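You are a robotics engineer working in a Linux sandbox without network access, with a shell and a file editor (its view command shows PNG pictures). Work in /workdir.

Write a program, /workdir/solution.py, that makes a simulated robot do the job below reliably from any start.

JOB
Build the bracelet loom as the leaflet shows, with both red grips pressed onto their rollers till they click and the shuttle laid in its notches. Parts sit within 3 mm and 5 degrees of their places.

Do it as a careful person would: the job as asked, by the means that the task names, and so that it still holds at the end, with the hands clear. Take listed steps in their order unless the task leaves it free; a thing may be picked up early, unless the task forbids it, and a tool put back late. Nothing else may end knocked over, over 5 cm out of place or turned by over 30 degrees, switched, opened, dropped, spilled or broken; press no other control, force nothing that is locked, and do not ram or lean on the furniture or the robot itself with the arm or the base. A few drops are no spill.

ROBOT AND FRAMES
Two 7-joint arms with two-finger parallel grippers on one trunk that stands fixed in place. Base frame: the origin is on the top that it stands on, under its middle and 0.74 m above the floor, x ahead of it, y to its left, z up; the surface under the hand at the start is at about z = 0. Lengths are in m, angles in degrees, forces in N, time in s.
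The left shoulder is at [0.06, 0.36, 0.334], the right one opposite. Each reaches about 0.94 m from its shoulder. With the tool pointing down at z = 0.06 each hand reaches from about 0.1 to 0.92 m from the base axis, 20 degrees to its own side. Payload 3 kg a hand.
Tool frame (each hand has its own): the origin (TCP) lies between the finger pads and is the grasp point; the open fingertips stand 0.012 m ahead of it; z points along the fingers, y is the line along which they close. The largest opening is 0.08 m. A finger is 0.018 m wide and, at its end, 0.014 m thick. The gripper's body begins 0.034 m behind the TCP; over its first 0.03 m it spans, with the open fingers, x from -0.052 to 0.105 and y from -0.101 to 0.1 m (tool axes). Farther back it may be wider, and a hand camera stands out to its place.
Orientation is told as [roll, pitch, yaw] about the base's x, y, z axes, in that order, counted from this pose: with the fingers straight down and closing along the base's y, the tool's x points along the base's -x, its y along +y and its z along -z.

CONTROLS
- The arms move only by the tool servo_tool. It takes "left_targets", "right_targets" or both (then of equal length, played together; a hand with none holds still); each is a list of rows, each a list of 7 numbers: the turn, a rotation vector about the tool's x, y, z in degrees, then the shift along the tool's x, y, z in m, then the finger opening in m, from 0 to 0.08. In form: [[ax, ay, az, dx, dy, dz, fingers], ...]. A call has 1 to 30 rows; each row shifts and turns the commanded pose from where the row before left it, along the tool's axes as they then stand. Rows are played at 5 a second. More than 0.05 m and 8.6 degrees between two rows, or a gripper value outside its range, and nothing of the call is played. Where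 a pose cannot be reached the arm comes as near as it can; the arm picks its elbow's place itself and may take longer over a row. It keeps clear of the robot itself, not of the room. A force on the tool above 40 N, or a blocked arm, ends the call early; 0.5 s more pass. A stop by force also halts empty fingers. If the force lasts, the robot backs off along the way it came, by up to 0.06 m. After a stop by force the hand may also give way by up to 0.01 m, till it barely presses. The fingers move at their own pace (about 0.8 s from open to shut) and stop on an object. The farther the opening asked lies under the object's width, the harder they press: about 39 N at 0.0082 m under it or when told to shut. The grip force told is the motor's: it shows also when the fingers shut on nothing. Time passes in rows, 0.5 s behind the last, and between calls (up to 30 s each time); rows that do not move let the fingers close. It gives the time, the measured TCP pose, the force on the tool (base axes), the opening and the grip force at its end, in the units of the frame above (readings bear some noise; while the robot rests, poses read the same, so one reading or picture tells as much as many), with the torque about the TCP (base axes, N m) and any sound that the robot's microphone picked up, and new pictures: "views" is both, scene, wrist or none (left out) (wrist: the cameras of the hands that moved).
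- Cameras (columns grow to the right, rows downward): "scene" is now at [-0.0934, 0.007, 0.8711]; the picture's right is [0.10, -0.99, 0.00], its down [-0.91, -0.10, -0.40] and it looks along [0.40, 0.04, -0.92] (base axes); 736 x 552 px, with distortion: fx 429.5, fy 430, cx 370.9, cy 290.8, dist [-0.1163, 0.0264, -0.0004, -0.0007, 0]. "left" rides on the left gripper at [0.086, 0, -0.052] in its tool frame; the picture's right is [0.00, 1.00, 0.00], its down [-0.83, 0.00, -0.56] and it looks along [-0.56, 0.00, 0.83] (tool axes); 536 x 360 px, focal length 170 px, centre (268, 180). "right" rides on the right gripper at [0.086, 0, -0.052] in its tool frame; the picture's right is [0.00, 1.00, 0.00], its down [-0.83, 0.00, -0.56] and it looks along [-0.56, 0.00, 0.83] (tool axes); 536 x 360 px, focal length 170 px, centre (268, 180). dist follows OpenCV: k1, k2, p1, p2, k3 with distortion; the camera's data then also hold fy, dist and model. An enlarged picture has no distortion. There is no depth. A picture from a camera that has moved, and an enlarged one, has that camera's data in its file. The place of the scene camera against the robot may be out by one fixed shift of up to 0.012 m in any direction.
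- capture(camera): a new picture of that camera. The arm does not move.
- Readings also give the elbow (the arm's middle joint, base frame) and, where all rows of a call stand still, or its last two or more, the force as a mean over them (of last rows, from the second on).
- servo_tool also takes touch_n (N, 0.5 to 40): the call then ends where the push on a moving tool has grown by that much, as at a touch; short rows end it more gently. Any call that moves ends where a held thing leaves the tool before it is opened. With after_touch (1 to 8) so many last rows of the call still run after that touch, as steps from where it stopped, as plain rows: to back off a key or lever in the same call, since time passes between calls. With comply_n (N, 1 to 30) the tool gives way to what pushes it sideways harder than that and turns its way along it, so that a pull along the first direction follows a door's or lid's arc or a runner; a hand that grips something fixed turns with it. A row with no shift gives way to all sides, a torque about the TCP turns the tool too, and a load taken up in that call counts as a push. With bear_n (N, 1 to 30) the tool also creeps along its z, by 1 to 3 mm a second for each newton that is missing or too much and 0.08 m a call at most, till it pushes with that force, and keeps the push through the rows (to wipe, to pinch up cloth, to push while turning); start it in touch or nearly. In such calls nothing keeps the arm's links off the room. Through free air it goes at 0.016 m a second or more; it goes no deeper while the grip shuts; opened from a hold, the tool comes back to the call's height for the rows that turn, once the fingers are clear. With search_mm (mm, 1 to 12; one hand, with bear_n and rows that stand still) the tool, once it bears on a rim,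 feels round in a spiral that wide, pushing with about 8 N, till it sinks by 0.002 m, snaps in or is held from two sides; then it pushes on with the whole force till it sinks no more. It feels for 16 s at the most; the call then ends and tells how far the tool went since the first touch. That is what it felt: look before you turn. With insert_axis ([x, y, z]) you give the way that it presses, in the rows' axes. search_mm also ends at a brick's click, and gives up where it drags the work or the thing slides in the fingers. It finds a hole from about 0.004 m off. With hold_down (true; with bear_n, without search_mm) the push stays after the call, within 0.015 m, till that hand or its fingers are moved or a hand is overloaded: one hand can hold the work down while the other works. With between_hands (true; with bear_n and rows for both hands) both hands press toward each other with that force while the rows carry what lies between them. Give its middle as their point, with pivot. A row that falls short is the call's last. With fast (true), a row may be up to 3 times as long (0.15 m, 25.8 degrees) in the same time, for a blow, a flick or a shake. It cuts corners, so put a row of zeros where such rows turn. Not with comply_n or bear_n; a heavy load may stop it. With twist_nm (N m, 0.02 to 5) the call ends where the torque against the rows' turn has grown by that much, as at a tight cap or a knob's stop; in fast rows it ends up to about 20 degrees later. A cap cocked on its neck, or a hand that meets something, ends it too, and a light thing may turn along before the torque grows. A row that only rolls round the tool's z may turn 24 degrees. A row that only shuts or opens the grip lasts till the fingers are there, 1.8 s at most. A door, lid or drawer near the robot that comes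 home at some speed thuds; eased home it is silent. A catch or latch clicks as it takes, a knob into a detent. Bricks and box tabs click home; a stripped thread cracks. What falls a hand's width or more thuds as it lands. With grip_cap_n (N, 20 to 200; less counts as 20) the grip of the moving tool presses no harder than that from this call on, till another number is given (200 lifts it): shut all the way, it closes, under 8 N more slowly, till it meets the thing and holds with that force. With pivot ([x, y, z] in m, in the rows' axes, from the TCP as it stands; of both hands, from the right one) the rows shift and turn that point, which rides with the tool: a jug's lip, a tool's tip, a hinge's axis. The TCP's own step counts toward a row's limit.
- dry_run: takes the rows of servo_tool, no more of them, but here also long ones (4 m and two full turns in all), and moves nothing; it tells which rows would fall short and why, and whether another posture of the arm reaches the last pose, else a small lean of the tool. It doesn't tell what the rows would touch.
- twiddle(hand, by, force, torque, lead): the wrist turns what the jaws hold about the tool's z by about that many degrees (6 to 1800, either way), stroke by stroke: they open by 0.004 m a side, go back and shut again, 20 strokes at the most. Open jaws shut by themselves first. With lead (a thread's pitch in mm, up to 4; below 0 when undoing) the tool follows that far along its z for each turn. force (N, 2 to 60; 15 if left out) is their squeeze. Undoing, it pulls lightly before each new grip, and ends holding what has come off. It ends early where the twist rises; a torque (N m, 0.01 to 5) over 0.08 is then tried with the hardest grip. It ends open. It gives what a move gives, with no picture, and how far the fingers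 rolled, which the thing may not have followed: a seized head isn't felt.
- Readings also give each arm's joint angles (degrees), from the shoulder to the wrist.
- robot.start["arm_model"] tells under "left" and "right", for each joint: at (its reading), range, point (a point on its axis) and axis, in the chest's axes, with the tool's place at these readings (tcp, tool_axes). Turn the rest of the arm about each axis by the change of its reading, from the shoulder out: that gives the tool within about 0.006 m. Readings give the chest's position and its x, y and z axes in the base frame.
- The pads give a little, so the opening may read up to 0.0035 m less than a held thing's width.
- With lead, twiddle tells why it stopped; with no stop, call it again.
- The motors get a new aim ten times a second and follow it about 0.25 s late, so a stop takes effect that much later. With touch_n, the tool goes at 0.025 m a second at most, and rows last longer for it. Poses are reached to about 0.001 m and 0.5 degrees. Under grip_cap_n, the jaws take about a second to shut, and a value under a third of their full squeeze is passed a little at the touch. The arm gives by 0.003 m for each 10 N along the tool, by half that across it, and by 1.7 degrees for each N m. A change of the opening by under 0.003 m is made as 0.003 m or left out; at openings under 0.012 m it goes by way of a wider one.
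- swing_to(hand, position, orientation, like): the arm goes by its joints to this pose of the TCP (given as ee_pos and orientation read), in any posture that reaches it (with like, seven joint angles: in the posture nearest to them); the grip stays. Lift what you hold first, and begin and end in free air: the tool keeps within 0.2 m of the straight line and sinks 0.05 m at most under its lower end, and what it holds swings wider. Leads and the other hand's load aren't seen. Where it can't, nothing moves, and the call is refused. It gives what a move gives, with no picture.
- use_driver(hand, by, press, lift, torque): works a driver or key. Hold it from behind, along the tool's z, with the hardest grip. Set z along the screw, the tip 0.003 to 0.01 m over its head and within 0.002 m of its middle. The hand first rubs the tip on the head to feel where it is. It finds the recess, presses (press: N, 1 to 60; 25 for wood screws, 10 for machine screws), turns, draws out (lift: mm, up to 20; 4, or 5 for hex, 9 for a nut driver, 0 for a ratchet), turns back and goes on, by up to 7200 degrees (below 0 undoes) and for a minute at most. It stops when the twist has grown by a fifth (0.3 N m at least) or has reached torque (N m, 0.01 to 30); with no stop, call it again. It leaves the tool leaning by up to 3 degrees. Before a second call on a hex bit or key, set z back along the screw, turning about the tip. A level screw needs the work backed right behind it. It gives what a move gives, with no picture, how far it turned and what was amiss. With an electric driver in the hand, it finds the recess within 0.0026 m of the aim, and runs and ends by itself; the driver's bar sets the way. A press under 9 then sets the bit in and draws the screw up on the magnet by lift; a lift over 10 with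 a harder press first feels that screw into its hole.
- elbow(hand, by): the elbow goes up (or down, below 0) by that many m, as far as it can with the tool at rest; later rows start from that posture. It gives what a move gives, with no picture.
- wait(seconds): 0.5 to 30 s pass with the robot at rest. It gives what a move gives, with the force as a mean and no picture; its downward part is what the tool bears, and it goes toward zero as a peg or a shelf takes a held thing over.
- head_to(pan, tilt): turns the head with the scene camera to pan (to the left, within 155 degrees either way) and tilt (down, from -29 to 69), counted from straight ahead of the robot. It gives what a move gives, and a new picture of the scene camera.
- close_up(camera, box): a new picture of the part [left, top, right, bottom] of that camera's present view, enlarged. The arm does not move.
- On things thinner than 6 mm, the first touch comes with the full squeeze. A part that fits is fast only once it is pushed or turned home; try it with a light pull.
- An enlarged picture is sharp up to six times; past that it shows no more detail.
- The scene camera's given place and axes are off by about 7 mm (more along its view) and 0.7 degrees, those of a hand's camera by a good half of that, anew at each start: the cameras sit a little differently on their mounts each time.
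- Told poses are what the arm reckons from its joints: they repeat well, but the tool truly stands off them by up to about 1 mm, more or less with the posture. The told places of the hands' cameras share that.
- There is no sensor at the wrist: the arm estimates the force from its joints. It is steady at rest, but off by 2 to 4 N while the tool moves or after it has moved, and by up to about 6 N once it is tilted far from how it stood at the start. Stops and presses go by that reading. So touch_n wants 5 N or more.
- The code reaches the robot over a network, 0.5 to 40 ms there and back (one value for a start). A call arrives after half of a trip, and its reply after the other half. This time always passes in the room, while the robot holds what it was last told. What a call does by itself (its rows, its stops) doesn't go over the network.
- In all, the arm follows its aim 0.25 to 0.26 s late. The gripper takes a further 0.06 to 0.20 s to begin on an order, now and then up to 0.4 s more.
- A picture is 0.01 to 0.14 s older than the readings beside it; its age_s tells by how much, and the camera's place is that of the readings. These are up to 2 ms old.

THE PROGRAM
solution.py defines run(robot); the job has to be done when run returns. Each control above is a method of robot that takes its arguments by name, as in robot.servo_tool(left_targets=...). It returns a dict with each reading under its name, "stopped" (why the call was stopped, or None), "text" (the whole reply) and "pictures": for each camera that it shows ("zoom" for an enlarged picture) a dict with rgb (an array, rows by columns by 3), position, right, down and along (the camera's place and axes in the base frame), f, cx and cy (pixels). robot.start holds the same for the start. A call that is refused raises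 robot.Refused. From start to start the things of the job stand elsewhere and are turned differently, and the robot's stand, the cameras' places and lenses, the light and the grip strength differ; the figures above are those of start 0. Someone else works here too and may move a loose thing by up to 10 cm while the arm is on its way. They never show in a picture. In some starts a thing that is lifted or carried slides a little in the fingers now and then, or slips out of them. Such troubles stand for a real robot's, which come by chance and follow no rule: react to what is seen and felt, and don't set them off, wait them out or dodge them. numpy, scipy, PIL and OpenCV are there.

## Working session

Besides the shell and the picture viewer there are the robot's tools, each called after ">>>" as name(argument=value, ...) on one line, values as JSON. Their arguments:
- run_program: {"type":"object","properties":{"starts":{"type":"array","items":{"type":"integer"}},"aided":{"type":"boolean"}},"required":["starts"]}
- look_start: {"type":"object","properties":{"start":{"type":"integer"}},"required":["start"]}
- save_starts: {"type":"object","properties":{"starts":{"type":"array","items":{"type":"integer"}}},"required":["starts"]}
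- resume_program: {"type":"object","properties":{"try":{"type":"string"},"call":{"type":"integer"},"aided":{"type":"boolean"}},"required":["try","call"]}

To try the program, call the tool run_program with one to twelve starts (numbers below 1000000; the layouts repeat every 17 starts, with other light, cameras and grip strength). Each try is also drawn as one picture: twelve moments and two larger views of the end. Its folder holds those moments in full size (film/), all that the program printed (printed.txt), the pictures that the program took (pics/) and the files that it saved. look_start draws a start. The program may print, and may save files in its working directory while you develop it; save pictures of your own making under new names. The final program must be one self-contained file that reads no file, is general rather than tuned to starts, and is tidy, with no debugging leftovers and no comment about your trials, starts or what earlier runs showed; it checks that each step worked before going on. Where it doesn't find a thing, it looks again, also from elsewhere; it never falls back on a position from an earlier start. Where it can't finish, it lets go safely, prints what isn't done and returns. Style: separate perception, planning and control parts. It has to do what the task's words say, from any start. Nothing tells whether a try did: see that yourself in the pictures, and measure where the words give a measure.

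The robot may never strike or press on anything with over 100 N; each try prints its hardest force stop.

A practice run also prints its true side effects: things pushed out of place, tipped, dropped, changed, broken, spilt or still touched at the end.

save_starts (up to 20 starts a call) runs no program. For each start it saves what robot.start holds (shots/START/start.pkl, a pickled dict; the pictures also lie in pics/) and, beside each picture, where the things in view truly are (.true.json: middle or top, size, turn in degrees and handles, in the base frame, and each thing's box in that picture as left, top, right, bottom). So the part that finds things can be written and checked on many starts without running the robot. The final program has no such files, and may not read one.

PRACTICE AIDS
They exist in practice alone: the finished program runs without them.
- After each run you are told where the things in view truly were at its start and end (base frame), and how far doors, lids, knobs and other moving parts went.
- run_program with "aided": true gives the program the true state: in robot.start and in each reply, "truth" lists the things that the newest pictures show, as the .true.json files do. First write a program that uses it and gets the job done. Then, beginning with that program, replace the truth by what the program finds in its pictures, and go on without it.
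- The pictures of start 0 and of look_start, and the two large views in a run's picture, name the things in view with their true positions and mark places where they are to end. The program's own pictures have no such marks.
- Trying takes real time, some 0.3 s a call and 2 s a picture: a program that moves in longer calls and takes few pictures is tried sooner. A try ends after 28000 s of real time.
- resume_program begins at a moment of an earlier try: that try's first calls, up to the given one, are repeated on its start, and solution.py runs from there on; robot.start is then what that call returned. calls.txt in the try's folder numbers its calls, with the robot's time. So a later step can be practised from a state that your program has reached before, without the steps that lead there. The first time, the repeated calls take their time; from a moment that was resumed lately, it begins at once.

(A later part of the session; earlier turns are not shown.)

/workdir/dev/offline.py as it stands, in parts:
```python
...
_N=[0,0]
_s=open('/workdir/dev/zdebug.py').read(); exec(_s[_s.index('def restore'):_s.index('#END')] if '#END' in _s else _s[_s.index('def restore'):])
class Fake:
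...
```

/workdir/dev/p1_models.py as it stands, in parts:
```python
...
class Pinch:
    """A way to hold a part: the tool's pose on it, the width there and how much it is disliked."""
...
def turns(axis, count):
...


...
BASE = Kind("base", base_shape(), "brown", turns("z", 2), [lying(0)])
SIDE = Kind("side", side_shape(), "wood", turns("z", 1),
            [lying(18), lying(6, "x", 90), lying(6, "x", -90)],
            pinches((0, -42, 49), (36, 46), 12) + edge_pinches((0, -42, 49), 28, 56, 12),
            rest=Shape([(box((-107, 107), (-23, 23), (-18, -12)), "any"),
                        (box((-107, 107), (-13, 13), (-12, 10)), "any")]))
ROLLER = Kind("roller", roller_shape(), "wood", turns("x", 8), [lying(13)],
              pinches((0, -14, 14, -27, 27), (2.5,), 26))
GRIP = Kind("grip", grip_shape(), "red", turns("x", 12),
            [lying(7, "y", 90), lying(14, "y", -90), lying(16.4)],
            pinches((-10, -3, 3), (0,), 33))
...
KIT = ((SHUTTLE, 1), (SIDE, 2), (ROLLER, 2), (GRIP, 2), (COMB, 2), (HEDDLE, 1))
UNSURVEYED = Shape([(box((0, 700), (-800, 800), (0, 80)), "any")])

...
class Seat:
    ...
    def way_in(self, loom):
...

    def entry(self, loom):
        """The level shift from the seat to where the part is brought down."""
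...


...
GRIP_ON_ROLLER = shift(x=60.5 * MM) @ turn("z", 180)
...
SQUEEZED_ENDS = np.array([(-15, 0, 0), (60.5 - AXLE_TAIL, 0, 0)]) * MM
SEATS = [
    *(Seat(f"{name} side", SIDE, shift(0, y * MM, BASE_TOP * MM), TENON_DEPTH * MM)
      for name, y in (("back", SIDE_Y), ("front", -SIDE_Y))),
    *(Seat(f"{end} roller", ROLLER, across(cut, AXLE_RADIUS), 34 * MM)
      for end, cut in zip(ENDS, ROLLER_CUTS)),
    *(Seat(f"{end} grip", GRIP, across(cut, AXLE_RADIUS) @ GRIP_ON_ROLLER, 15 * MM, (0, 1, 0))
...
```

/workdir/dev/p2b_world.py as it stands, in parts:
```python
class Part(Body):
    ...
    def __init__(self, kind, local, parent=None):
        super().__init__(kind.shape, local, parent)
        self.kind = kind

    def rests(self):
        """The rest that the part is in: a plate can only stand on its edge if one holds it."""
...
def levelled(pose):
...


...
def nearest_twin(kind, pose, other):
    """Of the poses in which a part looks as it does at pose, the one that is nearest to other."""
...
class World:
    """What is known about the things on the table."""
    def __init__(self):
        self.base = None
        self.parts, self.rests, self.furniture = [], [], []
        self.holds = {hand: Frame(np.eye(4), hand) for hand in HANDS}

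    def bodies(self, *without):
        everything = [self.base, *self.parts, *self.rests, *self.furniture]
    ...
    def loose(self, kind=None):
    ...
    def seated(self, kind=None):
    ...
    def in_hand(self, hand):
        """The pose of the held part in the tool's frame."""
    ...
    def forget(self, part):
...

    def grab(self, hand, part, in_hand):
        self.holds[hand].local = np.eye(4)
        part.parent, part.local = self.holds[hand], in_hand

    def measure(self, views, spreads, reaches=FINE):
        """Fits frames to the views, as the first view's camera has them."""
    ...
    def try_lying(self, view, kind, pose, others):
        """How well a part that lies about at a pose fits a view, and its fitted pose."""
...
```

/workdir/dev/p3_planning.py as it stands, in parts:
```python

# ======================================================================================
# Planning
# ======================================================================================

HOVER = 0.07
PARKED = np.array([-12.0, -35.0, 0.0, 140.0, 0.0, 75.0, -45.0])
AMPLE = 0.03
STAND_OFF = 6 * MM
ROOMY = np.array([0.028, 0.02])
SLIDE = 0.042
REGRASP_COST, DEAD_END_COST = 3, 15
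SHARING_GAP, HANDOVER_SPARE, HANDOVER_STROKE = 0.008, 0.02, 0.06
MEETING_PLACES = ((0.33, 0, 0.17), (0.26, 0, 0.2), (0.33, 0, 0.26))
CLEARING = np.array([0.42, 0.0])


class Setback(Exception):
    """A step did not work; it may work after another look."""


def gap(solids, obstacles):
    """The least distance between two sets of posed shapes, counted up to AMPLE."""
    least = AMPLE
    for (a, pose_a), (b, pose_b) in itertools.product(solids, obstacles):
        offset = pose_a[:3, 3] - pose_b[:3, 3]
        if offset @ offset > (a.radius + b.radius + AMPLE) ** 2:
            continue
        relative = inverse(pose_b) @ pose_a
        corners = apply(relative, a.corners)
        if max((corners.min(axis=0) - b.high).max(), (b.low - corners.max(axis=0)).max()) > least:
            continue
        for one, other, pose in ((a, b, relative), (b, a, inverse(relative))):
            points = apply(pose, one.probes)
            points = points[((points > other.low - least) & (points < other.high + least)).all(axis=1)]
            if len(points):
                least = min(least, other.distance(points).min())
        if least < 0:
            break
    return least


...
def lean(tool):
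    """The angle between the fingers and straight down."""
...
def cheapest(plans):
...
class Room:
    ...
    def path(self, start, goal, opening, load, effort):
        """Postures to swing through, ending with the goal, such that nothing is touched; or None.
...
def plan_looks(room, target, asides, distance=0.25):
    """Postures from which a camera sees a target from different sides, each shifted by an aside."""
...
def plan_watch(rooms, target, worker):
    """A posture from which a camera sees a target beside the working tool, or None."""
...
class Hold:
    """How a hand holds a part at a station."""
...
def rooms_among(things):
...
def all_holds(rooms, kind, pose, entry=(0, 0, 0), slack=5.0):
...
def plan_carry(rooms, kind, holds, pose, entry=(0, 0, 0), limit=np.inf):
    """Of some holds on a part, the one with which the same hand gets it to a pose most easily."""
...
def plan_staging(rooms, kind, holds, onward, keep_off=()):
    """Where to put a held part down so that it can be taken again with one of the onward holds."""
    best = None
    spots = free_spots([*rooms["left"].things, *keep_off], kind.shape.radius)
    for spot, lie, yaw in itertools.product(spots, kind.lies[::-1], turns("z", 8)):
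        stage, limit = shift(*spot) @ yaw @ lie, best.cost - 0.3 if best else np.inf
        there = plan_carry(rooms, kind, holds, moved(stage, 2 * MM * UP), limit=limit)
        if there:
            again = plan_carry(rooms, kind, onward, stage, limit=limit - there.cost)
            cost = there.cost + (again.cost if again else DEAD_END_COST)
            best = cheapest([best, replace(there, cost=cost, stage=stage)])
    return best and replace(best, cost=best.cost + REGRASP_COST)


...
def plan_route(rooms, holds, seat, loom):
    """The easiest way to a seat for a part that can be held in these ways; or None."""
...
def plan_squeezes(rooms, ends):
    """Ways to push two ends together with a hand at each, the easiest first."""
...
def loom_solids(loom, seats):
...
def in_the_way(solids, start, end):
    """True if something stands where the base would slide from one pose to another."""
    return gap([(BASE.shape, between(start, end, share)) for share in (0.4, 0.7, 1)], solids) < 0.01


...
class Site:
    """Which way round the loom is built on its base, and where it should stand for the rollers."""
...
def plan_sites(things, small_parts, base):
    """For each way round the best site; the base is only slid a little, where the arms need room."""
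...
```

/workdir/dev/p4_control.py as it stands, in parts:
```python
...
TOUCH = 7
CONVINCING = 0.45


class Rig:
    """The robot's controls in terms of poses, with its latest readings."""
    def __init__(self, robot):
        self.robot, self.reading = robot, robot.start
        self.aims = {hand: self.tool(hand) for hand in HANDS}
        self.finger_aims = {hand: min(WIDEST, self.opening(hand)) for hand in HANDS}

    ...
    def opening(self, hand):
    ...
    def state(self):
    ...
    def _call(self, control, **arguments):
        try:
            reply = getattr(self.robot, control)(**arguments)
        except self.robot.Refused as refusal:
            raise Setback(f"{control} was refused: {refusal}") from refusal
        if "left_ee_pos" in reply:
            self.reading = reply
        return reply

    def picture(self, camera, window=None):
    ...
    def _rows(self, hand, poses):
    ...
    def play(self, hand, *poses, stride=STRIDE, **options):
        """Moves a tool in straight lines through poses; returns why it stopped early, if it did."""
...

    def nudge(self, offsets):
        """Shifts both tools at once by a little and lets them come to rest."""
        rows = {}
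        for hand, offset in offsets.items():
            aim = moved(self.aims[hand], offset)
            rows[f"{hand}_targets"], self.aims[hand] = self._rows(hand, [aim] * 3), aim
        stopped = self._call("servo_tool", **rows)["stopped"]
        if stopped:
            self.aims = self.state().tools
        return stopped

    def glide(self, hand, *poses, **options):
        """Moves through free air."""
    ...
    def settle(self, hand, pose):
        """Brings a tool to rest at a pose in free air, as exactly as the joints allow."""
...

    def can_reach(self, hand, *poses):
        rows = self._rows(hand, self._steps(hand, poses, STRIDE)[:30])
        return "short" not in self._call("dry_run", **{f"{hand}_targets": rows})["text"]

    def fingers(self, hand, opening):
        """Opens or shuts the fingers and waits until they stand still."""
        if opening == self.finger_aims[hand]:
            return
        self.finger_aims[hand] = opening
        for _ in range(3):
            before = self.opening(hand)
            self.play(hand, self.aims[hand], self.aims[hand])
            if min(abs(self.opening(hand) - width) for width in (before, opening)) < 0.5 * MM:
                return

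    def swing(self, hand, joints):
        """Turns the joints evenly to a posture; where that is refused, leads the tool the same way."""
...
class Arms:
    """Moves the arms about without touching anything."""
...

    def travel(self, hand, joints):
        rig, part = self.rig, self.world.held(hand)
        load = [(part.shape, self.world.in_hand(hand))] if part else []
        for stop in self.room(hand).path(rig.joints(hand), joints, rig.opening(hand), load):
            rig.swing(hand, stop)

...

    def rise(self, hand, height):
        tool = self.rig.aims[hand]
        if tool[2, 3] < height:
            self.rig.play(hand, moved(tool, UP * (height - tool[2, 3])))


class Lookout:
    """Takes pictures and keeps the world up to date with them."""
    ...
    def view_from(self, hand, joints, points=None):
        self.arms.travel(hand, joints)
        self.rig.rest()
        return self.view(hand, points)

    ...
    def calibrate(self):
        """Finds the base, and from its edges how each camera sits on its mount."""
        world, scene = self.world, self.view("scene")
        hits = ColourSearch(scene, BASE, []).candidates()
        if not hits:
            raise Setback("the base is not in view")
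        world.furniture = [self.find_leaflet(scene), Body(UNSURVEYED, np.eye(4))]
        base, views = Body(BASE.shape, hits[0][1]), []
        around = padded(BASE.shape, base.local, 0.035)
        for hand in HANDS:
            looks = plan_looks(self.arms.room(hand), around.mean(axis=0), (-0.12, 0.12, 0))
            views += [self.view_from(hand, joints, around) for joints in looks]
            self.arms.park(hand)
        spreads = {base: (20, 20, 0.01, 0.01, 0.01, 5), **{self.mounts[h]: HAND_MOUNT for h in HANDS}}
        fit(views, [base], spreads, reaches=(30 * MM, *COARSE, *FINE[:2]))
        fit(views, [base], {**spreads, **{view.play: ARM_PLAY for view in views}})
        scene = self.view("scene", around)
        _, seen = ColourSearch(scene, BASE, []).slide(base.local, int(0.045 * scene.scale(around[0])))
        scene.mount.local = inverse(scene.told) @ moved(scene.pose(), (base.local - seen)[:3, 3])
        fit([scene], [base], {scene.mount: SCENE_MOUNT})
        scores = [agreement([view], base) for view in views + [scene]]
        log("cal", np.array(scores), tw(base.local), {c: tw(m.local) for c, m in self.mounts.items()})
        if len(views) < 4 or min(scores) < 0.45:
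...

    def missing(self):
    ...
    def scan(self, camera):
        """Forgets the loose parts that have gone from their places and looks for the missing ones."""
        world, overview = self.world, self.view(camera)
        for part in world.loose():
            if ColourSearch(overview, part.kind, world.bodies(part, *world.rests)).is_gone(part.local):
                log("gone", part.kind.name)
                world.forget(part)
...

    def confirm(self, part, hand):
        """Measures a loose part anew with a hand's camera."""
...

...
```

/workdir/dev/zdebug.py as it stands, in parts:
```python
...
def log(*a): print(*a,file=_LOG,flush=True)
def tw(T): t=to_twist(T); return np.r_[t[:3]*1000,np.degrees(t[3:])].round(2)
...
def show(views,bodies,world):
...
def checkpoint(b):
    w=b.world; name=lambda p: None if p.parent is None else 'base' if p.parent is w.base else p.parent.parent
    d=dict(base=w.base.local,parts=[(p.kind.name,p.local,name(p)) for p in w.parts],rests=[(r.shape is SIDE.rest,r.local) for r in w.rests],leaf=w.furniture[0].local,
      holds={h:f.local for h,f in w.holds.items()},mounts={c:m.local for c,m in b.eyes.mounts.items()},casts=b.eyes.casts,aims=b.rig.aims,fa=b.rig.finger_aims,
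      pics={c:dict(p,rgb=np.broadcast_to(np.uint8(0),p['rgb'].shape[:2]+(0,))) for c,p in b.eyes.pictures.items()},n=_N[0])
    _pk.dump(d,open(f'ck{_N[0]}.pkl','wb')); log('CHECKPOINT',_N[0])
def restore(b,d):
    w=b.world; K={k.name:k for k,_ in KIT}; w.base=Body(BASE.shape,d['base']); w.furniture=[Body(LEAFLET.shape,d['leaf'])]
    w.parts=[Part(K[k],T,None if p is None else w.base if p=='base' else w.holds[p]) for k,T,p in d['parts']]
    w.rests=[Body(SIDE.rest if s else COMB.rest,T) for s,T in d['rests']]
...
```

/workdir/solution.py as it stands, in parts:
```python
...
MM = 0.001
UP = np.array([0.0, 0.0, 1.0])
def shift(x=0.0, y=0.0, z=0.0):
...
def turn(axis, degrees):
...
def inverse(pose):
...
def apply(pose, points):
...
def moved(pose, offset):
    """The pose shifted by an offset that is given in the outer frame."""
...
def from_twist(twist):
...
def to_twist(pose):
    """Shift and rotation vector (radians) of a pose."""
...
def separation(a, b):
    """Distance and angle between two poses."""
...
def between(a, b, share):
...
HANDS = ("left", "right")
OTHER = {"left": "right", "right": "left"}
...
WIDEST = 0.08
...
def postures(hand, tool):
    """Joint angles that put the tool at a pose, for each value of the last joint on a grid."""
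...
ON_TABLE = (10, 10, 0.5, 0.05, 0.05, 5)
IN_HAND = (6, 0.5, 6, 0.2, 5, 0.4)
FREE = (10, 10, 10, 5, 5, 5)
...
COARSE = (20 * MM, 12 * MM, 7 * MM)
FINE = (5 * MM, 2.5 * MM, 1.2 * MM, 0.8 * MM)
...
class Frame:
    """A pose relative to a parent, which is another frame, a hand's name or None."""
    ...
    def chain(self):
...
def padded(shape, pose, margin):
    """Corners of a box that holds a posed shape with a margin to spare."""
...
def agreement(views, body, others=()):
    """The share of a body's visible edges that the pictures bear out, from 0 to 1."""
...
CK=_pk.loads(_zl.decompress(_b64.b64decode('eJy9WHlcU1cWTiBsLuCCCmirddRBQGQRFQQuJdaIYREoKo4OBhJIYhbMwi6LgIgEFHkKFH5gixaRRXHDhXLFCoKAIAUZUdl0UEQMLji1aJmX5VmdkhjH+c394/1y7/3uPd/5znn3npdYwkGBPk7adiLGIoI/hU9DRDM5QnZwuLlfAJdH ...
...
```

```bash
cd /workdir; python - <<'EOF'
s=open('dev/p3_planning.py').read()
s=s.replace('''    for spot, lie, yaw in itertools.product(spots, kind.lies[::-1], turns("z", 8)):
        stage, limit = shift(*spot) @ yaw @ lie, best.cost - 0.3 if best else np.inf
        there = plan_carry(rooms, kind, holds, moved(stage, 2 * MM * UP), limit=limit)
''','''    for spot, (lie, tilt), yaw in itertools.product(spots, SET_DOWNS[kind], turns("z", 8)):
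        stage, limit = shift(*spot) @ yaw @ kind.lies[lie], best.cost - 0.3 if best else np.inf
        there = plan_carry(rooms, kind, holds, moved(stage @ turn("y", tilt), 2 * MM * UP), limit=limit)
''').replace('''    return gap([(BASE.shape, between(start, end, share)) for share in (0.4, 0.7, 1)], solids) < 0.01
''','''    first, *later = ((BASE.shape, between(start, end, share)) for share in (0, 0.35, 0.7, 1))
    return any(gap(later, [solid]) < min(0.01, gap([first], [solid]) - MM) for solid in solids)
''')
open('dev/p3_planning.py','w').write(s)
s=open('dev/p1_models.py').read()
s=s.replace("UNSURVEYED =",'''# In which of its lies a part is put down, and how far it is still tilted when the fingers open.
SET_DOWNS = {kind: ((0, 0),) for kind, _ in KIT} | {GRIP: ((2, 15), (2, -15), (0, 0), (1, 0))}
UNSURVEYED =''')
open('dev/p1_models.py','w').write(s)

s=open('dev/p2b_world.py').read()
s=s.replace('''        self.kind = kind

''','''        self.kind, self.seat, self.clicked = kind, None, False

''',1).replace('''        self.holds = {hand: Frame(np.eye(4), hand) for hand in HANDS}
''','''        self.holds = {hand: Frame(np.eye(4), hand) for hand in HANDS}
        self.widths = {}
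''').replace('''    def grab(self, hand, part, in_hand):
        self.holds[hand].local = np.eye(4)
        part.parent, part.local = self.holds[hand], in_hand
''','''    def grab(self, hand, part, in_hand, width):
        self.holds[hand].local, self.widths[hand] = np.eye(4), width
        part.parent, part.local, part.seat = self.holds[hand], in_hand, None

    def grasp(self, hand):
        return Pinch(inverse(self.in_hand(hand)), self.widths[hand], 0)

    def lay(self, part, pose):
        part.parent, part.local, part.seat = None, pose, None

    def fill(self, seat, part):
        part.parent, part.local, part.seat = self.base, seat.pose, seat

    def open_seats(self):
        return [seat for seat in SEATS if all(part.seat is not seat for part in self.parts)]
''')
open('dev/p2b_world.py','w').write(s)

s=open('dev/p4_control.py').read()
s=s.replace('''        self.finger_aims = {hand: min''','''        self.clicks = 0
        self.finger_aims = {hand: min''').replace('''            self.reading = reply
''','''            self.reading = reply
        self.clicks += any(word in str(reply.get("heard")) for word in ("snap", "click"))
''').replace('''    def nudge(self, offsets):
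        """Shifts both tools at once by a little and lets them come to rest."""
        rows = {}
        for hand, offset in offsets.items():
            aim = moved(self.aims[hand], offset)
            rows[f"{hand}_targets"], self.aims[hand] = self._rows(hand, [aim] * 3), aim
''','''    def nudge(self, offsets, count=1):
        """Shifts both tools at once in a number of rows and lets them come to rest."""
        rows = {}
        for hand, offset in offsets.items():
            steps = [moved(self.aims[hand], offset * min(1, k / count)) for k in range(1, count + 3)]
            rows[f"{hand}_targets"], self.aims[hand] = self._rows(hand, steps), steps[-1]
''')
a=s.index("    def can_reach"); b=s.index("    def fingers")
s=s[:a]+s[b:]
a=s.index("    def travel(self"); b=s.index("    def rise")
s=s[:a]+'''    def rooms(self, *without):
        """The room of each arm while the other one is parked."""
        held = [self.world.held(hand) for hand in HANDS]
        return rooms_among([(body.shape, body.pose()) for body in self.world.bodies(*held, *without)])

    def _way(self, hand, joints, other_joints, effort):
        rig, part = self.rig, self.world.held(hand)
        if np.abs(rig.joints(hand) - joints).max() < (8 if joints is PARKED else 0.5):
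            return []
        load = [(part.shape, self.world.in_hand(hand))] if part else []
        room = self.room(hand, other_joints=other_joints)
        return room.path(rig.joints(hand), joints, rig.opening(hand), load, effort)

    def _swings(self, goals):
        """Swings that bring the arms to their goals one after the other, in either order; or None."""
        for effort, order in itertools.product((1, 2, 3), itertools.permutations(goals)):
            joints, swings = dict(self.rig.state().joints), []
            for hand in order:
                way = self._way(hand, goals[hand], joints[OTHER[hand]], effort)
                if way is None:
                    break
                joints[hand] = goals[hand]
                swings += [(hand, stop) for stop in way]
            else:
                return swings
        return None

    def travel(self, goals):
        """Brings one arm or both to their postures."""
        swings = self._swings(goals)
        if swings is None and any(joints is not PARKED for joints in goals.values()):
            self.park()
            swings = self._swings(goals)
        if swings is None:
            raise Setback("the arms have no clear way")
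        for hand, joints in swings:
            self.rig.swing(hand, joints)

    def send(self, hand, joints):
        """Brings one arm to a posture, with the other one out of its way."""
        self.travel({OTHER[hand]: PARKED, hand: joints})

    def park(self):
        self.travel({hand: PARKED for hand in HANDS})

'''+s[b:]
s=s.replace("self.arms.travel(hand, joints)\n        self.rig.rest()","self.arms.send(hand, joints)\n        self.rig.rest()")
s=s.replace('''            looks = plan_looks(self.arms.room(hand), around.mean(axis=0), (-0.12, 0.12, 0))
            views += [self.view_from(hand, joints, around) for joints in looks]
            self.arms.park(hand)
''','''            looks = plan_looks(self.arms.rooms()[hand], around.mean(axis=0), (-0.12, 0.12, 0))
            views += [self.view_from(hand, joints, around) for joints in looks]
        self.arms.park()
''').replace("        for part in world.loose():\n            if ColourSearch","        for part in world.loose() if camera == \"scene\" else ():\n            if ColourSearch")
s=s[:s.index("    def confirm(self")]+'''    def search(self):
        """Looks over the table with the hands' cameras for as long as a part is missing."""
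        for x, y in SEARCH_PLACES:
            for hand in HANDS if y > 0 else HANDS[::-1]:
                looks = plan_looks(self.arms.rooms()[hand], np.array([x, y, 0]), (0,), 0.3)
                if looks and self.missing():
                    self.arms.send(hand, looks[0])
                    self.rig.rest()
                    self.scan(hand)
                    break

    def survey(self):
        """Brings the world up to date with the arms out of the way."""
        self.arms.park()
        self.scan("scene")
        if self.missing():
            self.search()

    def confirm(self, part, hand):
        """Measures a loose part anew with a hand's camera."""
        world, view = self.world, self.view(hand, padded(part.shape, part.local, 0.02))
        score, pose = world.try_lying(view, part.kind, part.local, world.bodies(part))
        log("confirm", part.kind.name, round(score, 2), tw(inverse(part.local) @ pose))
        part.local = pose
        show([view], [part], world)
        if score < CONVINCING:
            world.forget(part)
            raise Setback(f"the {part.kind.name} is not where it was")

    def measure_hold(self, hand):
        """Measures how a part sits in a hand with that hand's camera."""
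        world, part = self.world, self.world.held(hand)
        view = self.view(hand, padded(part.shape, part.pose(self.rig.state().tools), 0.02))
        world.measure([view], {world.holds[hand]: IN_HAND})
        log("hold", round(agreement([view], part), 2), tw(world.holds[hand].local))
        show([view], [part], world)

    def measure_loom(self, cameras, points, spreads=None, reaches=FINE):
        """Measures where the loom stands, and further frames, as the first camera has them."""
        world = self.world
        views = [self.view(camera, points) for camera in cameras]
        before = world.base.local = levelled(world.base.local)
        world.measure(views, {world.base: ON_TABLE, **(spreads or {})}, reaches)
        bodies = [body for body in world.bodies() if body is world.base or set(spreads or {}) & set(body.chain())]
        scores = [[agreement([view], body, world.bodies()) for view in views] for body in bodies]
        log("loom", np.array(scores).ravel().round(2), [tw(f.local) for f in spreads or {}], "base", tw(inverse(before) @ world.base.local), "play", tw(views[-1].play.local)[:3])
        show(views, [*bodies, *world.seated()], world)
        return views

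    def inspect(self, part, cameras):
        """Checks that a part sits in its seat; if not, it counts as loose again."""
        world, seat = self.world, part.seat
        self.rig.rest()
        views = self.measure_loom(cameras, padded(part.shape, part.pose(), 0.03), {part: FREE})
        score = agreement(views, part, world.bodies())
        miss = to_twist(inverse(seat.pose) @ part.local)
        angle = np.degrees(np.linalg.norm(miss[4 if part.kind in (ROLLER, GRIP) else 3:]))
        log("INSPECT", seat.name, tw(inverse(seat.pose) @ part.local), round(score, 2))
        if score < CONVINCING:
            world.forget(part)
            raise Setback(f"the {seat.name} is not in its seat")
        if np.linalg.norm(miss[:3]) > 2.6 * MM or angle > 4:
            world.lay(part, part.pose())
            raise Setback(f"the {seat.name} does not sit right")
        part.local = seat.pose


class Hands:
    """What the hands do with the parts."""

    def __init__(self, rig, arms, eyes, world):
        self.rig, self.arms, self.eyes, self.world = rig, arms, eyes, world

    def _close_on(self, hand, tool, width):
        """Goes the last stretch to a tool pose and shuts the fingers on something of a width."""
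        rig = self.rig
        rig.glide(hand, tool, touch_n=TOUCH)
        rig.settle(hand, tool)
        miss = to_twist(inverse(tool) @ rig.tool(hand)) * (1, 0, 1, 0, 1, 0)
        rig.fingers(hand, 0)
        if abs(rig.opening(hand) + MM - width) > 3.5 * MM:
            raise Setback(f"the {hand} fingers did not close on the part")
        return tool @ from_twist(miss)

    def _release(self, hand, opening):
        rig = self.rig
        rig.fingers(hand, opening)
        rig.glide(hand, moved(rig.aims[hand], HOVER * UP), stride=0.015)

    def take(self, part, hold):
        rig, hand, grasp = self.rig, hold.hand, hold.grasp
        rig.fingers(hand, hold.station.opening)
        self.arms.send(hand, hold.station.hover_joints)
        rig.rest()
        for height in (0.035, 0.033):
            self.eyes.confirm(part, hand)
            rig.settle(hand, moved(part.local @ grasp.pose, height * UP))
        tool = self._close_on(hand, part.local @ grasp.pose, grasp.width)
        self.world.grab(hand, part, inverse(tool) @ part.local, grasp.width)
        rig.glide(hand, moved(rig.aims[hand], HOVER * UP), stride=0.012)

    def put_down(self, hand, station, pose):
        rig = self.rig
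        self.arms.send(hand, station.hover_joints)
        rig.settle(hand, moved(station.tool, 0.02 * UP))
        rig.play(hand, moved(rig.aims[hand], -0.032 * UP), stride=2 * MM, touch_n=TOUCH)
        log("put", tw(inverse(station.tool) @ rig.tool(hand)))
        self.world.lay(self.world.held(hand), pose)
        self._release(hand, station.opening)

    def _watcher(self, hand, station, target):
        """A posture in which the other hand's camera watches the work, else the parked one."""
        rooms = [self.arms.room(OTHER[hand], other_joints=joints)
                 for joints in (station.joints, station.hover_joints)]
        joints = plan_watch(rooms, target, station.tool)
        return PARKED if joints is None else joints

    def _poise(self, hand, seat, cameras):
        """Lines the held part up just outside its seat; returns the tool's pose once it is in."""
        rig, world, part = self.rig, self.world, self.world.held(hand)
        for clearance in (0.012, 0.003, 0.002):
            poses = world.base.local @ seat.pose, part.pose(rig.state().tools)
            points = np.vstack([padded(part.shape, pose, 0.03) for pose in poses])
            self.eyes.measure_loom(cameras, points, {world.holds[hand]: IN_HAND})
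            goal = nearest_twin(part.kind, world.base.local @ seat.pose, poses[1])
            tool = goal @ inverse(world.in_hand(hand))
            rig.settle(hand, moved(tool, -(seat.depth + clearance) * seat.way_in(world.base.local)))
        return tool

    def _feel_in(self, hand, tool):
        """Lowers the held part until it bears, feeling for the way in; True if it got home."""
        rig = self.rig

        def left():
            return rig.tool(hand)[2, 3] - tool[2, 3]

        for _ in range(3):
            before = left()
            rig.play(hand, moved(rig.aims[hand], -(before + 3.5 * MM) * UP), stride=2 * MM, touch_n=TOUCH)
            log("felt", round(left() * 1000, 2), tw(inverse(tool) @ rig.tool(hand)))
            if left() > HOME:
                rig.play(hand, rig.aims[hand], rig.aims[hand], bear_n=10, search_mm=3,
                         insert_axis=(-rig.aims[hand][2, :3]).tolist())
                log("searched", round(left() * 1000, 2), tw(inverse(tool) @ rig.tool(hand)))
            if left() < HOME or left() > before - MM:
                break
        return left() < HOME

    def _slip_on(self, hand, seat, tool, cameras):
        """Slides a held grip onto its axle; True if it went on rather than shoved the loom."""
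        rig, world, loom = self.rig, self.world, self.world.base.local
        direction = seat.way_in(loom)
        stroke = (tool - rig.tool(hand))[:3, 3] @ direction - 1.5 * MM
        rig.play(hand, moved(rig.aims[hand], stroke * direction), stride=2 * MM, touch_n=TOUCH)
        self.eyes.measure_loom(cameras, padded(GRIP.shape, loom @ seat.pose, 0.05), reaches=COARSE[1:] + FINE)
        miss = world.held(hand).pose(rig.state().tools) - world.base.local @ seat.pose
        log("slipped", miss[:3, 3] @ loom[:3, :3] * 1000)
        return np.linalg.norm(miss[:3, 3]) < 5.5 * MM

    def insert(self, hand, seat, station):
        rig, world, part = self.rig, self.world, self.world.held(hand)
        watcher = self._watcher(hand, station, apply(world.base.local @ seat.pose, part.shape.middle))
        cameras = [hand] if watcher is PARKED else [hand, OTHER[hand]]
        rig.fingers(OTHER[hand], WIDEST)
        self.arms.travel({hand: station.hover_joints, OTHER[hand]: watcher})
        rig.rest()
        for _ in range(3):
            tool = self._poise(hand, seat, cameras)
            if self._slip_on(hand, seat, tool, cameras) if seat.kind is GRIP else self._feel_in(hand, tool):
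                break
            direction = seat.way_in(world.base.local)
            stroke = (rig.tool(hand) - tool)[:3, 3] @ direction + seat.depth + 0.012
            rig.settle(hand, moved(rig.aims[hand], -stroke * direction))
        else:
            raise Setback(f"the {seat.name} does not go in")
        world.fill(seat, part)
        self._release(hand, station.opening)
        self.eyes.inspect(part, cameras)

    def squeeze(self, grip, plan):
        """Presses a grip home with one hand while the other bears against the axle's far end."""
        rig, world, loom = self.rig, self.world, self.world.base.local
        for hand in HANDS:
            rig.fingers(hand, 0)
        self.arms.travel({hand: station.hover_joints for hand, station in plan.stations.items()})
        rig.rest()
        ready = {}
        for hand, station in plan.stations.items():
            roller = loom @ grip.local @ inverse(GRIP_ON_ROLLER)
            self.eyes.measure_loom([hand], padded(ROLLER.shape, roller, 0.05))
            ready[hand] = world.base.local @ inverse(loom) @ station.tool
        for hand in HANDS:
            rig.glide(hand, moved(ready[hand], 0.05 * UP), ready[hand], touch_n=TOUCH)
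            rig.settle(hand, ready[hand])
        clicks, aims, stride = rig.clicks, dict(rig.aims), STAND_OFF - MM
        for _ in range(25):
            gone = {hand: (rig.tool(hand) - ready[hand])[:3, 3] for hand in HANDS}
            closed = np.mean([gone[hand] @ plan.directions[hand] for hand in HANDS])
            stopped = rig.nudge({hand: stride * direction + 0.5 * (closed * direction - gone[hand])
                                 for hand, direction in plan.directions.items()})
            force = -np.mean([rig.force(hand) @ plan.directions[hand] for hand in HANDS])
            log("squeeze", round(closed * 1000, 1), round(force, 1), [(gone[h] @ loom[:3, :3] * 1000).round(1).tolist() for h in HANDS])
            grip.clicked, stride = rig.clicks > clicks, MM
            if grip.clicked or stopped or force > FIRMEST:
                break
        rig.nudge({hand: (aims[hand] - rig.aims[hand])[:3, 3] + closed * direction
                   for hand, direction in plan.directions.items()}, 5)
        rig.nudge({hand: (aims[hand] - rig.aims[hand])[:3, 3] for hand in HANDS}, 3)
        rig.nudge({hand: HOVER * UP for hand in HANDS}, 5)
        if not grip.clicked:
            raise Setback(f"the {grip.seat.name} did not click")

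    def slide_loom(self, side, route, end):
        """Takes the loom by a side and slides it over the table to a pose."""
        rig, world, hold = self.rig, self.world, route.first
        hand, held_at = hold.hand, side.local @ hold.grasp.pose
        rig.fingers(hand, hold.station.opening)
        self.arms.send(hand, hold.station.hover_joints)
        rig.rest()
        self.eyes.measure_loom([hand], None)
        rig.glide(hand, moved(world.base.local @ held_at, 0.04 * UP))
        self._close_on(hand, world.base.local @ held_at, hold.grasp.width)
        start, before = levelled(world.base.local), rig.tool(hand)
        steps = [between(start, end, share) @ inverse(start) @ rig.aims[hand] for share in np.linspace(0, 1, 25)]
        rig.play(hand, *steps, touch_n=2 * TOUCH)
        world.base.local = rig.tool(hand) @ inverse(before) @ start
        self._release(hand, route.place.opening)
        rig.rest()
        self.eyes.measure_loom([hand], None, reaches=COARSE + FINE)
'''
s=s.replace("CONVINCING = 0.45\n","""FIRMEST = 30
HOME = 1.8 * MM
CONVINCING = 0.45
SEARCH_PLACES = ((0.3, -0.5), (0.15, -0.15), (0.42, -0.2), (0.15, 0.15), (0.42, 0.2), (0.3, 0.5))
""")
open('dev/p4_control.py','w').write(s)

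open('dev/p5_job.py','w').write('''

# ======================================================================================
# The job
# ======================================================================================

class Builder:
    """Works through the leaflet, always doing what is due by what it last saw."""

    def __init__(self, robot):
        self.rig, self.world = Rig(robot), World()
        self.arms = Arms(self.rig, self.world)
        self.eyes = Lookout(self.rig, self.arms, self.world)
        self.hands = Hands(self.rig, self.arms, self.eyes, self.world)
        self.site = None

    def choose_site(self):
        world = self.world
        small = [part for part in world.loose() if not part.kind.rest]
        things = [(body.shape, body.local) for body in world.bodies(world.base, *small, *world.loose(SIDE))]
        sites = list(plan_sites(things, [(part.shape, part.local) for part in small], world.base.local))
        for site in sites:
            for grip, seat in zip(world.loose(GRIP), (seat for seat in SEATS if seat.kind is GRIP)):
                rooms = rooms_among(things + loom_solids(site.end, SEATS[:SEATS.index(seat)]))
                route = plan_route(rooms, all_holds(rooms, GRIP, grip.local), seat, site.end)
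                site.cost += (route.cost if route else DEAD_END_COST) / 2
        self.site = cheapest(sites)
        log("sites", [(round(site.cost, 1), tw(inverse(site.start) @ site.end)) for site in sites])
        world.base.local = self.site.start

    def due_seats(self):
        seats = self.world.open_seats()
        return [seat for seat in seats if seat.kind is seats[0].kind]

    def set_aside(self, rooms, kind, holds):
        seat = next(seat for seat in SEATS if seat.kind is kind)
        loom = loom_solids(self.site.end, SEATS[:SEATS.index(seat)])
        onward = all_holds(rooms_among(loom), kind, self.site.end @ seat.pose, seat.entry(self.site.end))
        return plan_staging(rooms, kind, holds, onward, loom)

    def deliver(self, hand, seats):
        """Brings the part in a hand a step nearer to one of the seats, or else sets it aside."""
        world, rooms, kind = self.world, self.arms.rooms(), self.world.held(hand).kind
        self.eyes.measure_hold(hand)
        holds = [Hold(hand, world.grasp(hand), None, 0)]
        route = cheapest(plan_route(rooms, holds, seat, world.base.local) for seat in seats if seat.kind is kind)
        route = route or self.set_aside(rooms, kind, holds)
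        if not route:
            raise Setback(f"there is nowhere to put the {kind.name}")
        log("deliver", kind.name, hand, round(route.cost, 1), "lean", round(lean(route.place.tool)) if route.place else None, "stage" * (route.stage is not None))
        if route.handover:
            self.hands.hand_over(hand, route.handover)
        elif route.stage is not None:
            self.hands.put_down(hand, route.place, route.stage)
        else:
            self.hands.insert(hand, route.seat, route.place)

    def fit_next(self, seats):
        """Takes the part that suits one of the seats best, bearing in mind what is then left."""
        world, kind, routes = self.world, seats[0].kind, {}
        for part in world.loose(kind):
            rooms = self.arms.rooms(part)
            holds = all_holds(rooms, kind, part.local)
            routes |= {(part, seat): plan_route(rooms, holds, seat, world.base.local) for seat in seats}

        def cost_with_rest(pair):
            rest = [route.cost if route else 2 * DEAD_END_COST
                    for other, route in routes.items() if not set(other) & set(pair)]
            return routes[pair].cost + 0.9 * min(rest, default=0)

        if not any(routes.values()):
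            raise Setback(f"no {kind.name} can be taken")
        part, seat = min((pair for pair in routes if routes[pair]), key=cost_with_rest)
        hold = routes[part, seat].first
        log("=====", seat.name, hold.hand, round(routes[part, seat].cost, 1), "lean", round(lean(hold.station.tool)))
        self.hands.take(part, hold)
        self.deliver(hold.hand, [seat])

    def clear_away(self, part):
        rooms = self.arms.rooms(part)
        route = self.set_aside(rooms, part.kind, all_holds(rooms, part.kind, part.local))
        if not route:
            raise Setback(f"the {part.kind.name} cannot be moved out of the way")
        log("===== clear", part.kind.name)
        self.hands.take(part, route.first)
        self.deliver(route.first.hand, [])

    def slide_loom(self):
        world, end, options = self.world, self.site.end, []
        for part in world.loose():
            if not part.kind.rest and in_the_way([(part.shape, part.local)], world.base.local, end):
                return self.clear_away(part)
        rooms = self.arms.rooms(world.base, *world.seated())
        for side in world.seated(SIDE):
            route = plan_carry(rooms, SIDE, all_holds(rooms, SIDE, side.pose()), end @ side.local)
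            options += [(route, side)] if route else []
        log("===== slide")
        if options:
            route, side = min(options, key=lambda option: option[0].cost)
            self.hands.slide_loom(side, route, end)
        self.site.end = world.base.local

    def press_home(self, grip):
        plan = next(plan_squeezes(self.arms.rooms(), apply(grip.pose(), SQUEEZED_ENDS)), None)
        if not plan:
            raise Setback(f"the hands cannot get at the {grip.seat.name}")
        log("===== squeeze", grip.seat.name, round(plan.cost, 1))
        self.hands.squeeze(grip, plan)

    def advance(self):
        """Does the next thing that is due; returns False when nothing is left."""
        world = self.world
        for hand in HANDS:
            if world.held(hand):
                self.deliver(hand, self.due_seats())
                return True
        if not world.base:
            self.arms.park()
            self.eyes.calibrate()
        self.eyes.survey()
        if not self.site:
            self.choose_site()
        checkpoint(self)
        waiting = [grip for grip in world.seated(GRIP) if not grip.clicked]
        seats = self.due_seats()
        if waiting:
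            self.press_home(waiting[0])
        elif not seats:
            return False
        elif seats[0].kind is ROLLER and separation(world.base.local, self.site.end)[0] > SLIDE / 2:
            self.slide_loom()
        else:
            self.fit_next(seats)
        return True

    def recover(self):
        """Gets the hands clear after a setback."""
        rig, world = self.rig, self.world
        for hand in HANDS:
            rig.rest()
            if world.held(hand) and rig.opening(hand) < world.widths[hand] / 2:
                world.forget(world.held(hand))
            if not world.held(hand) and rig.finger_aims[hand] == 0:
                rig.fingers(hand, min(WIDEST, rig.opening(hand) + 0.012))
            self.arms.rise(hand, 0.16)

    def build(self):
        for hand in HANDS:
            self.arms.rise(hand, 0.36)
        setbacks = 0
        for _ in range(60):
            try:
                if not self.advance():
                    return
            except Setback as setback:
                print(f"Setback: {setback}")
                log("SETBACK", setback)
                setbacks += 1
                if setbacks > 4:
                    break
                self.recover()
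        print("Not done:", ", ".join(seat.name for seat in self.world.open_seats()))


def run(robot):
    Builder(robot).build()
''')
s=open('dev/zdebug.py').read()
s=s.replace("parts=[(p.kind.name,p.local,name(p)) for p in w.parts]","site=vars(b.site),widths=w.widths,parts=[(p.kind.name,p.local,name(p),p.seat and p.seat.name,p.clicked) for p in w.parts]")
s=s.replace("for k,T,p in d['parts']]","for k,T,p,*_ in d['parts']]\n    for p,r in zip(w.parts,d['parts']): p.seat=next((s for s in SEATS if s.name==r[3]),None); p.clicked=r[4]\n    b.site=Site(**d['site']); w.widths=d['widths']")
s=s.replace("log('CHECKPOINT',_N[0])","log('CHECKPOINT',_N[0],'cpu',round(_time.process_time()))")
s+='''_init0=Builder.__init__
def _init(self,robot):
    _init0(self,robot)
    if 'CK' in globals():
        restore(self,CK); r=self.arms.rise; self.arms.rise=lambda h,z: z<.3 and r(h,z)
Builder.__init__=_init
'''
open('dev/zdebug.py','w').write(s)
EOF
./mk.sh dev/zdebug.py; python -m pyflakes solution.py 2>/dev/null | head
export OMP_NUM_THREADS=1; (timeout 570 python dev/t_plan.py 1 9 > /tmp/p1.txt 2>&1 &) ; timeout 570 python dev/t_plan.py 12 14 > /tmp/p2.txt 2>&1; sleep 5; cat /tmp/p1.txt /tmp/p2.txt
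```

```text
2294 solution.py
1 4s [(1.7, [0.0, 0.0, 0.0]), (1.6, [0.0, 0.0, 0.0])]
   176 17s ro:r1.9/15 ro:r0.6 gr:r7.9/30S gr:l9.3/45 co:l1.9 co:l2.5 he:r0.1 sh:r3.1
   -4 13s ro:r3.1/15 ro:r0.2 gr:r7.8/30S gr:r9.1/45S co:l2.0 co:r2.2 he:r0.1 sh:r3.1
9 72s [(8.1, [28.0, -31.0, 20.0]), (11.6, [-28.0, 31.0, 20.0])]
   -17 13s ro:l1.5 ro:r2.4 gr:l8.7/45S gr:r8.1/30S co:l1.9 co:l2.3 he:r0.2 sh:r3.8
   163 13s ro:l1.4 ro:r5.9 gr:l9.2/45S gr:r8.4/30S co:l1.9 co:l2.4 he:r0.2 sh:r3.8
12 83s [(31.3, [0.0, 0.0, 0.0]), (30.8, [42.0, -6.0, 20.0])]
   91 14s ro:r1.1/15 ro:r4.7/15 gr:l10.3/15S gr:r18.5S co:r6.4/30 co:l5.1 he:l1.3/15 sh:l5.9/15
   -69 8s ro:r4.6S ro:r0.8/15 gr:XXX gr:r5.7/45 co:r6.8/30 co:l4.8 he:l1.3/15 sh:r2.9
14 3s [(2.0, [0.0, 0.0, 0.0]), (1.9, [0.0, 0.0, 0.0])]
   -179 13s ro:l1.4/15 ro:r0.2 gr:r18.8S gr:l10.2/30S co:l2.2 co:l2.3 he:r0.2 sh:r5.4/15
   1 12s ro:l0.7 ro:r0.3 gr:r18.8S gr:l10.0/30S co:l1.8 co:l2.7 he:r0.3 sh:r5.4/15
```

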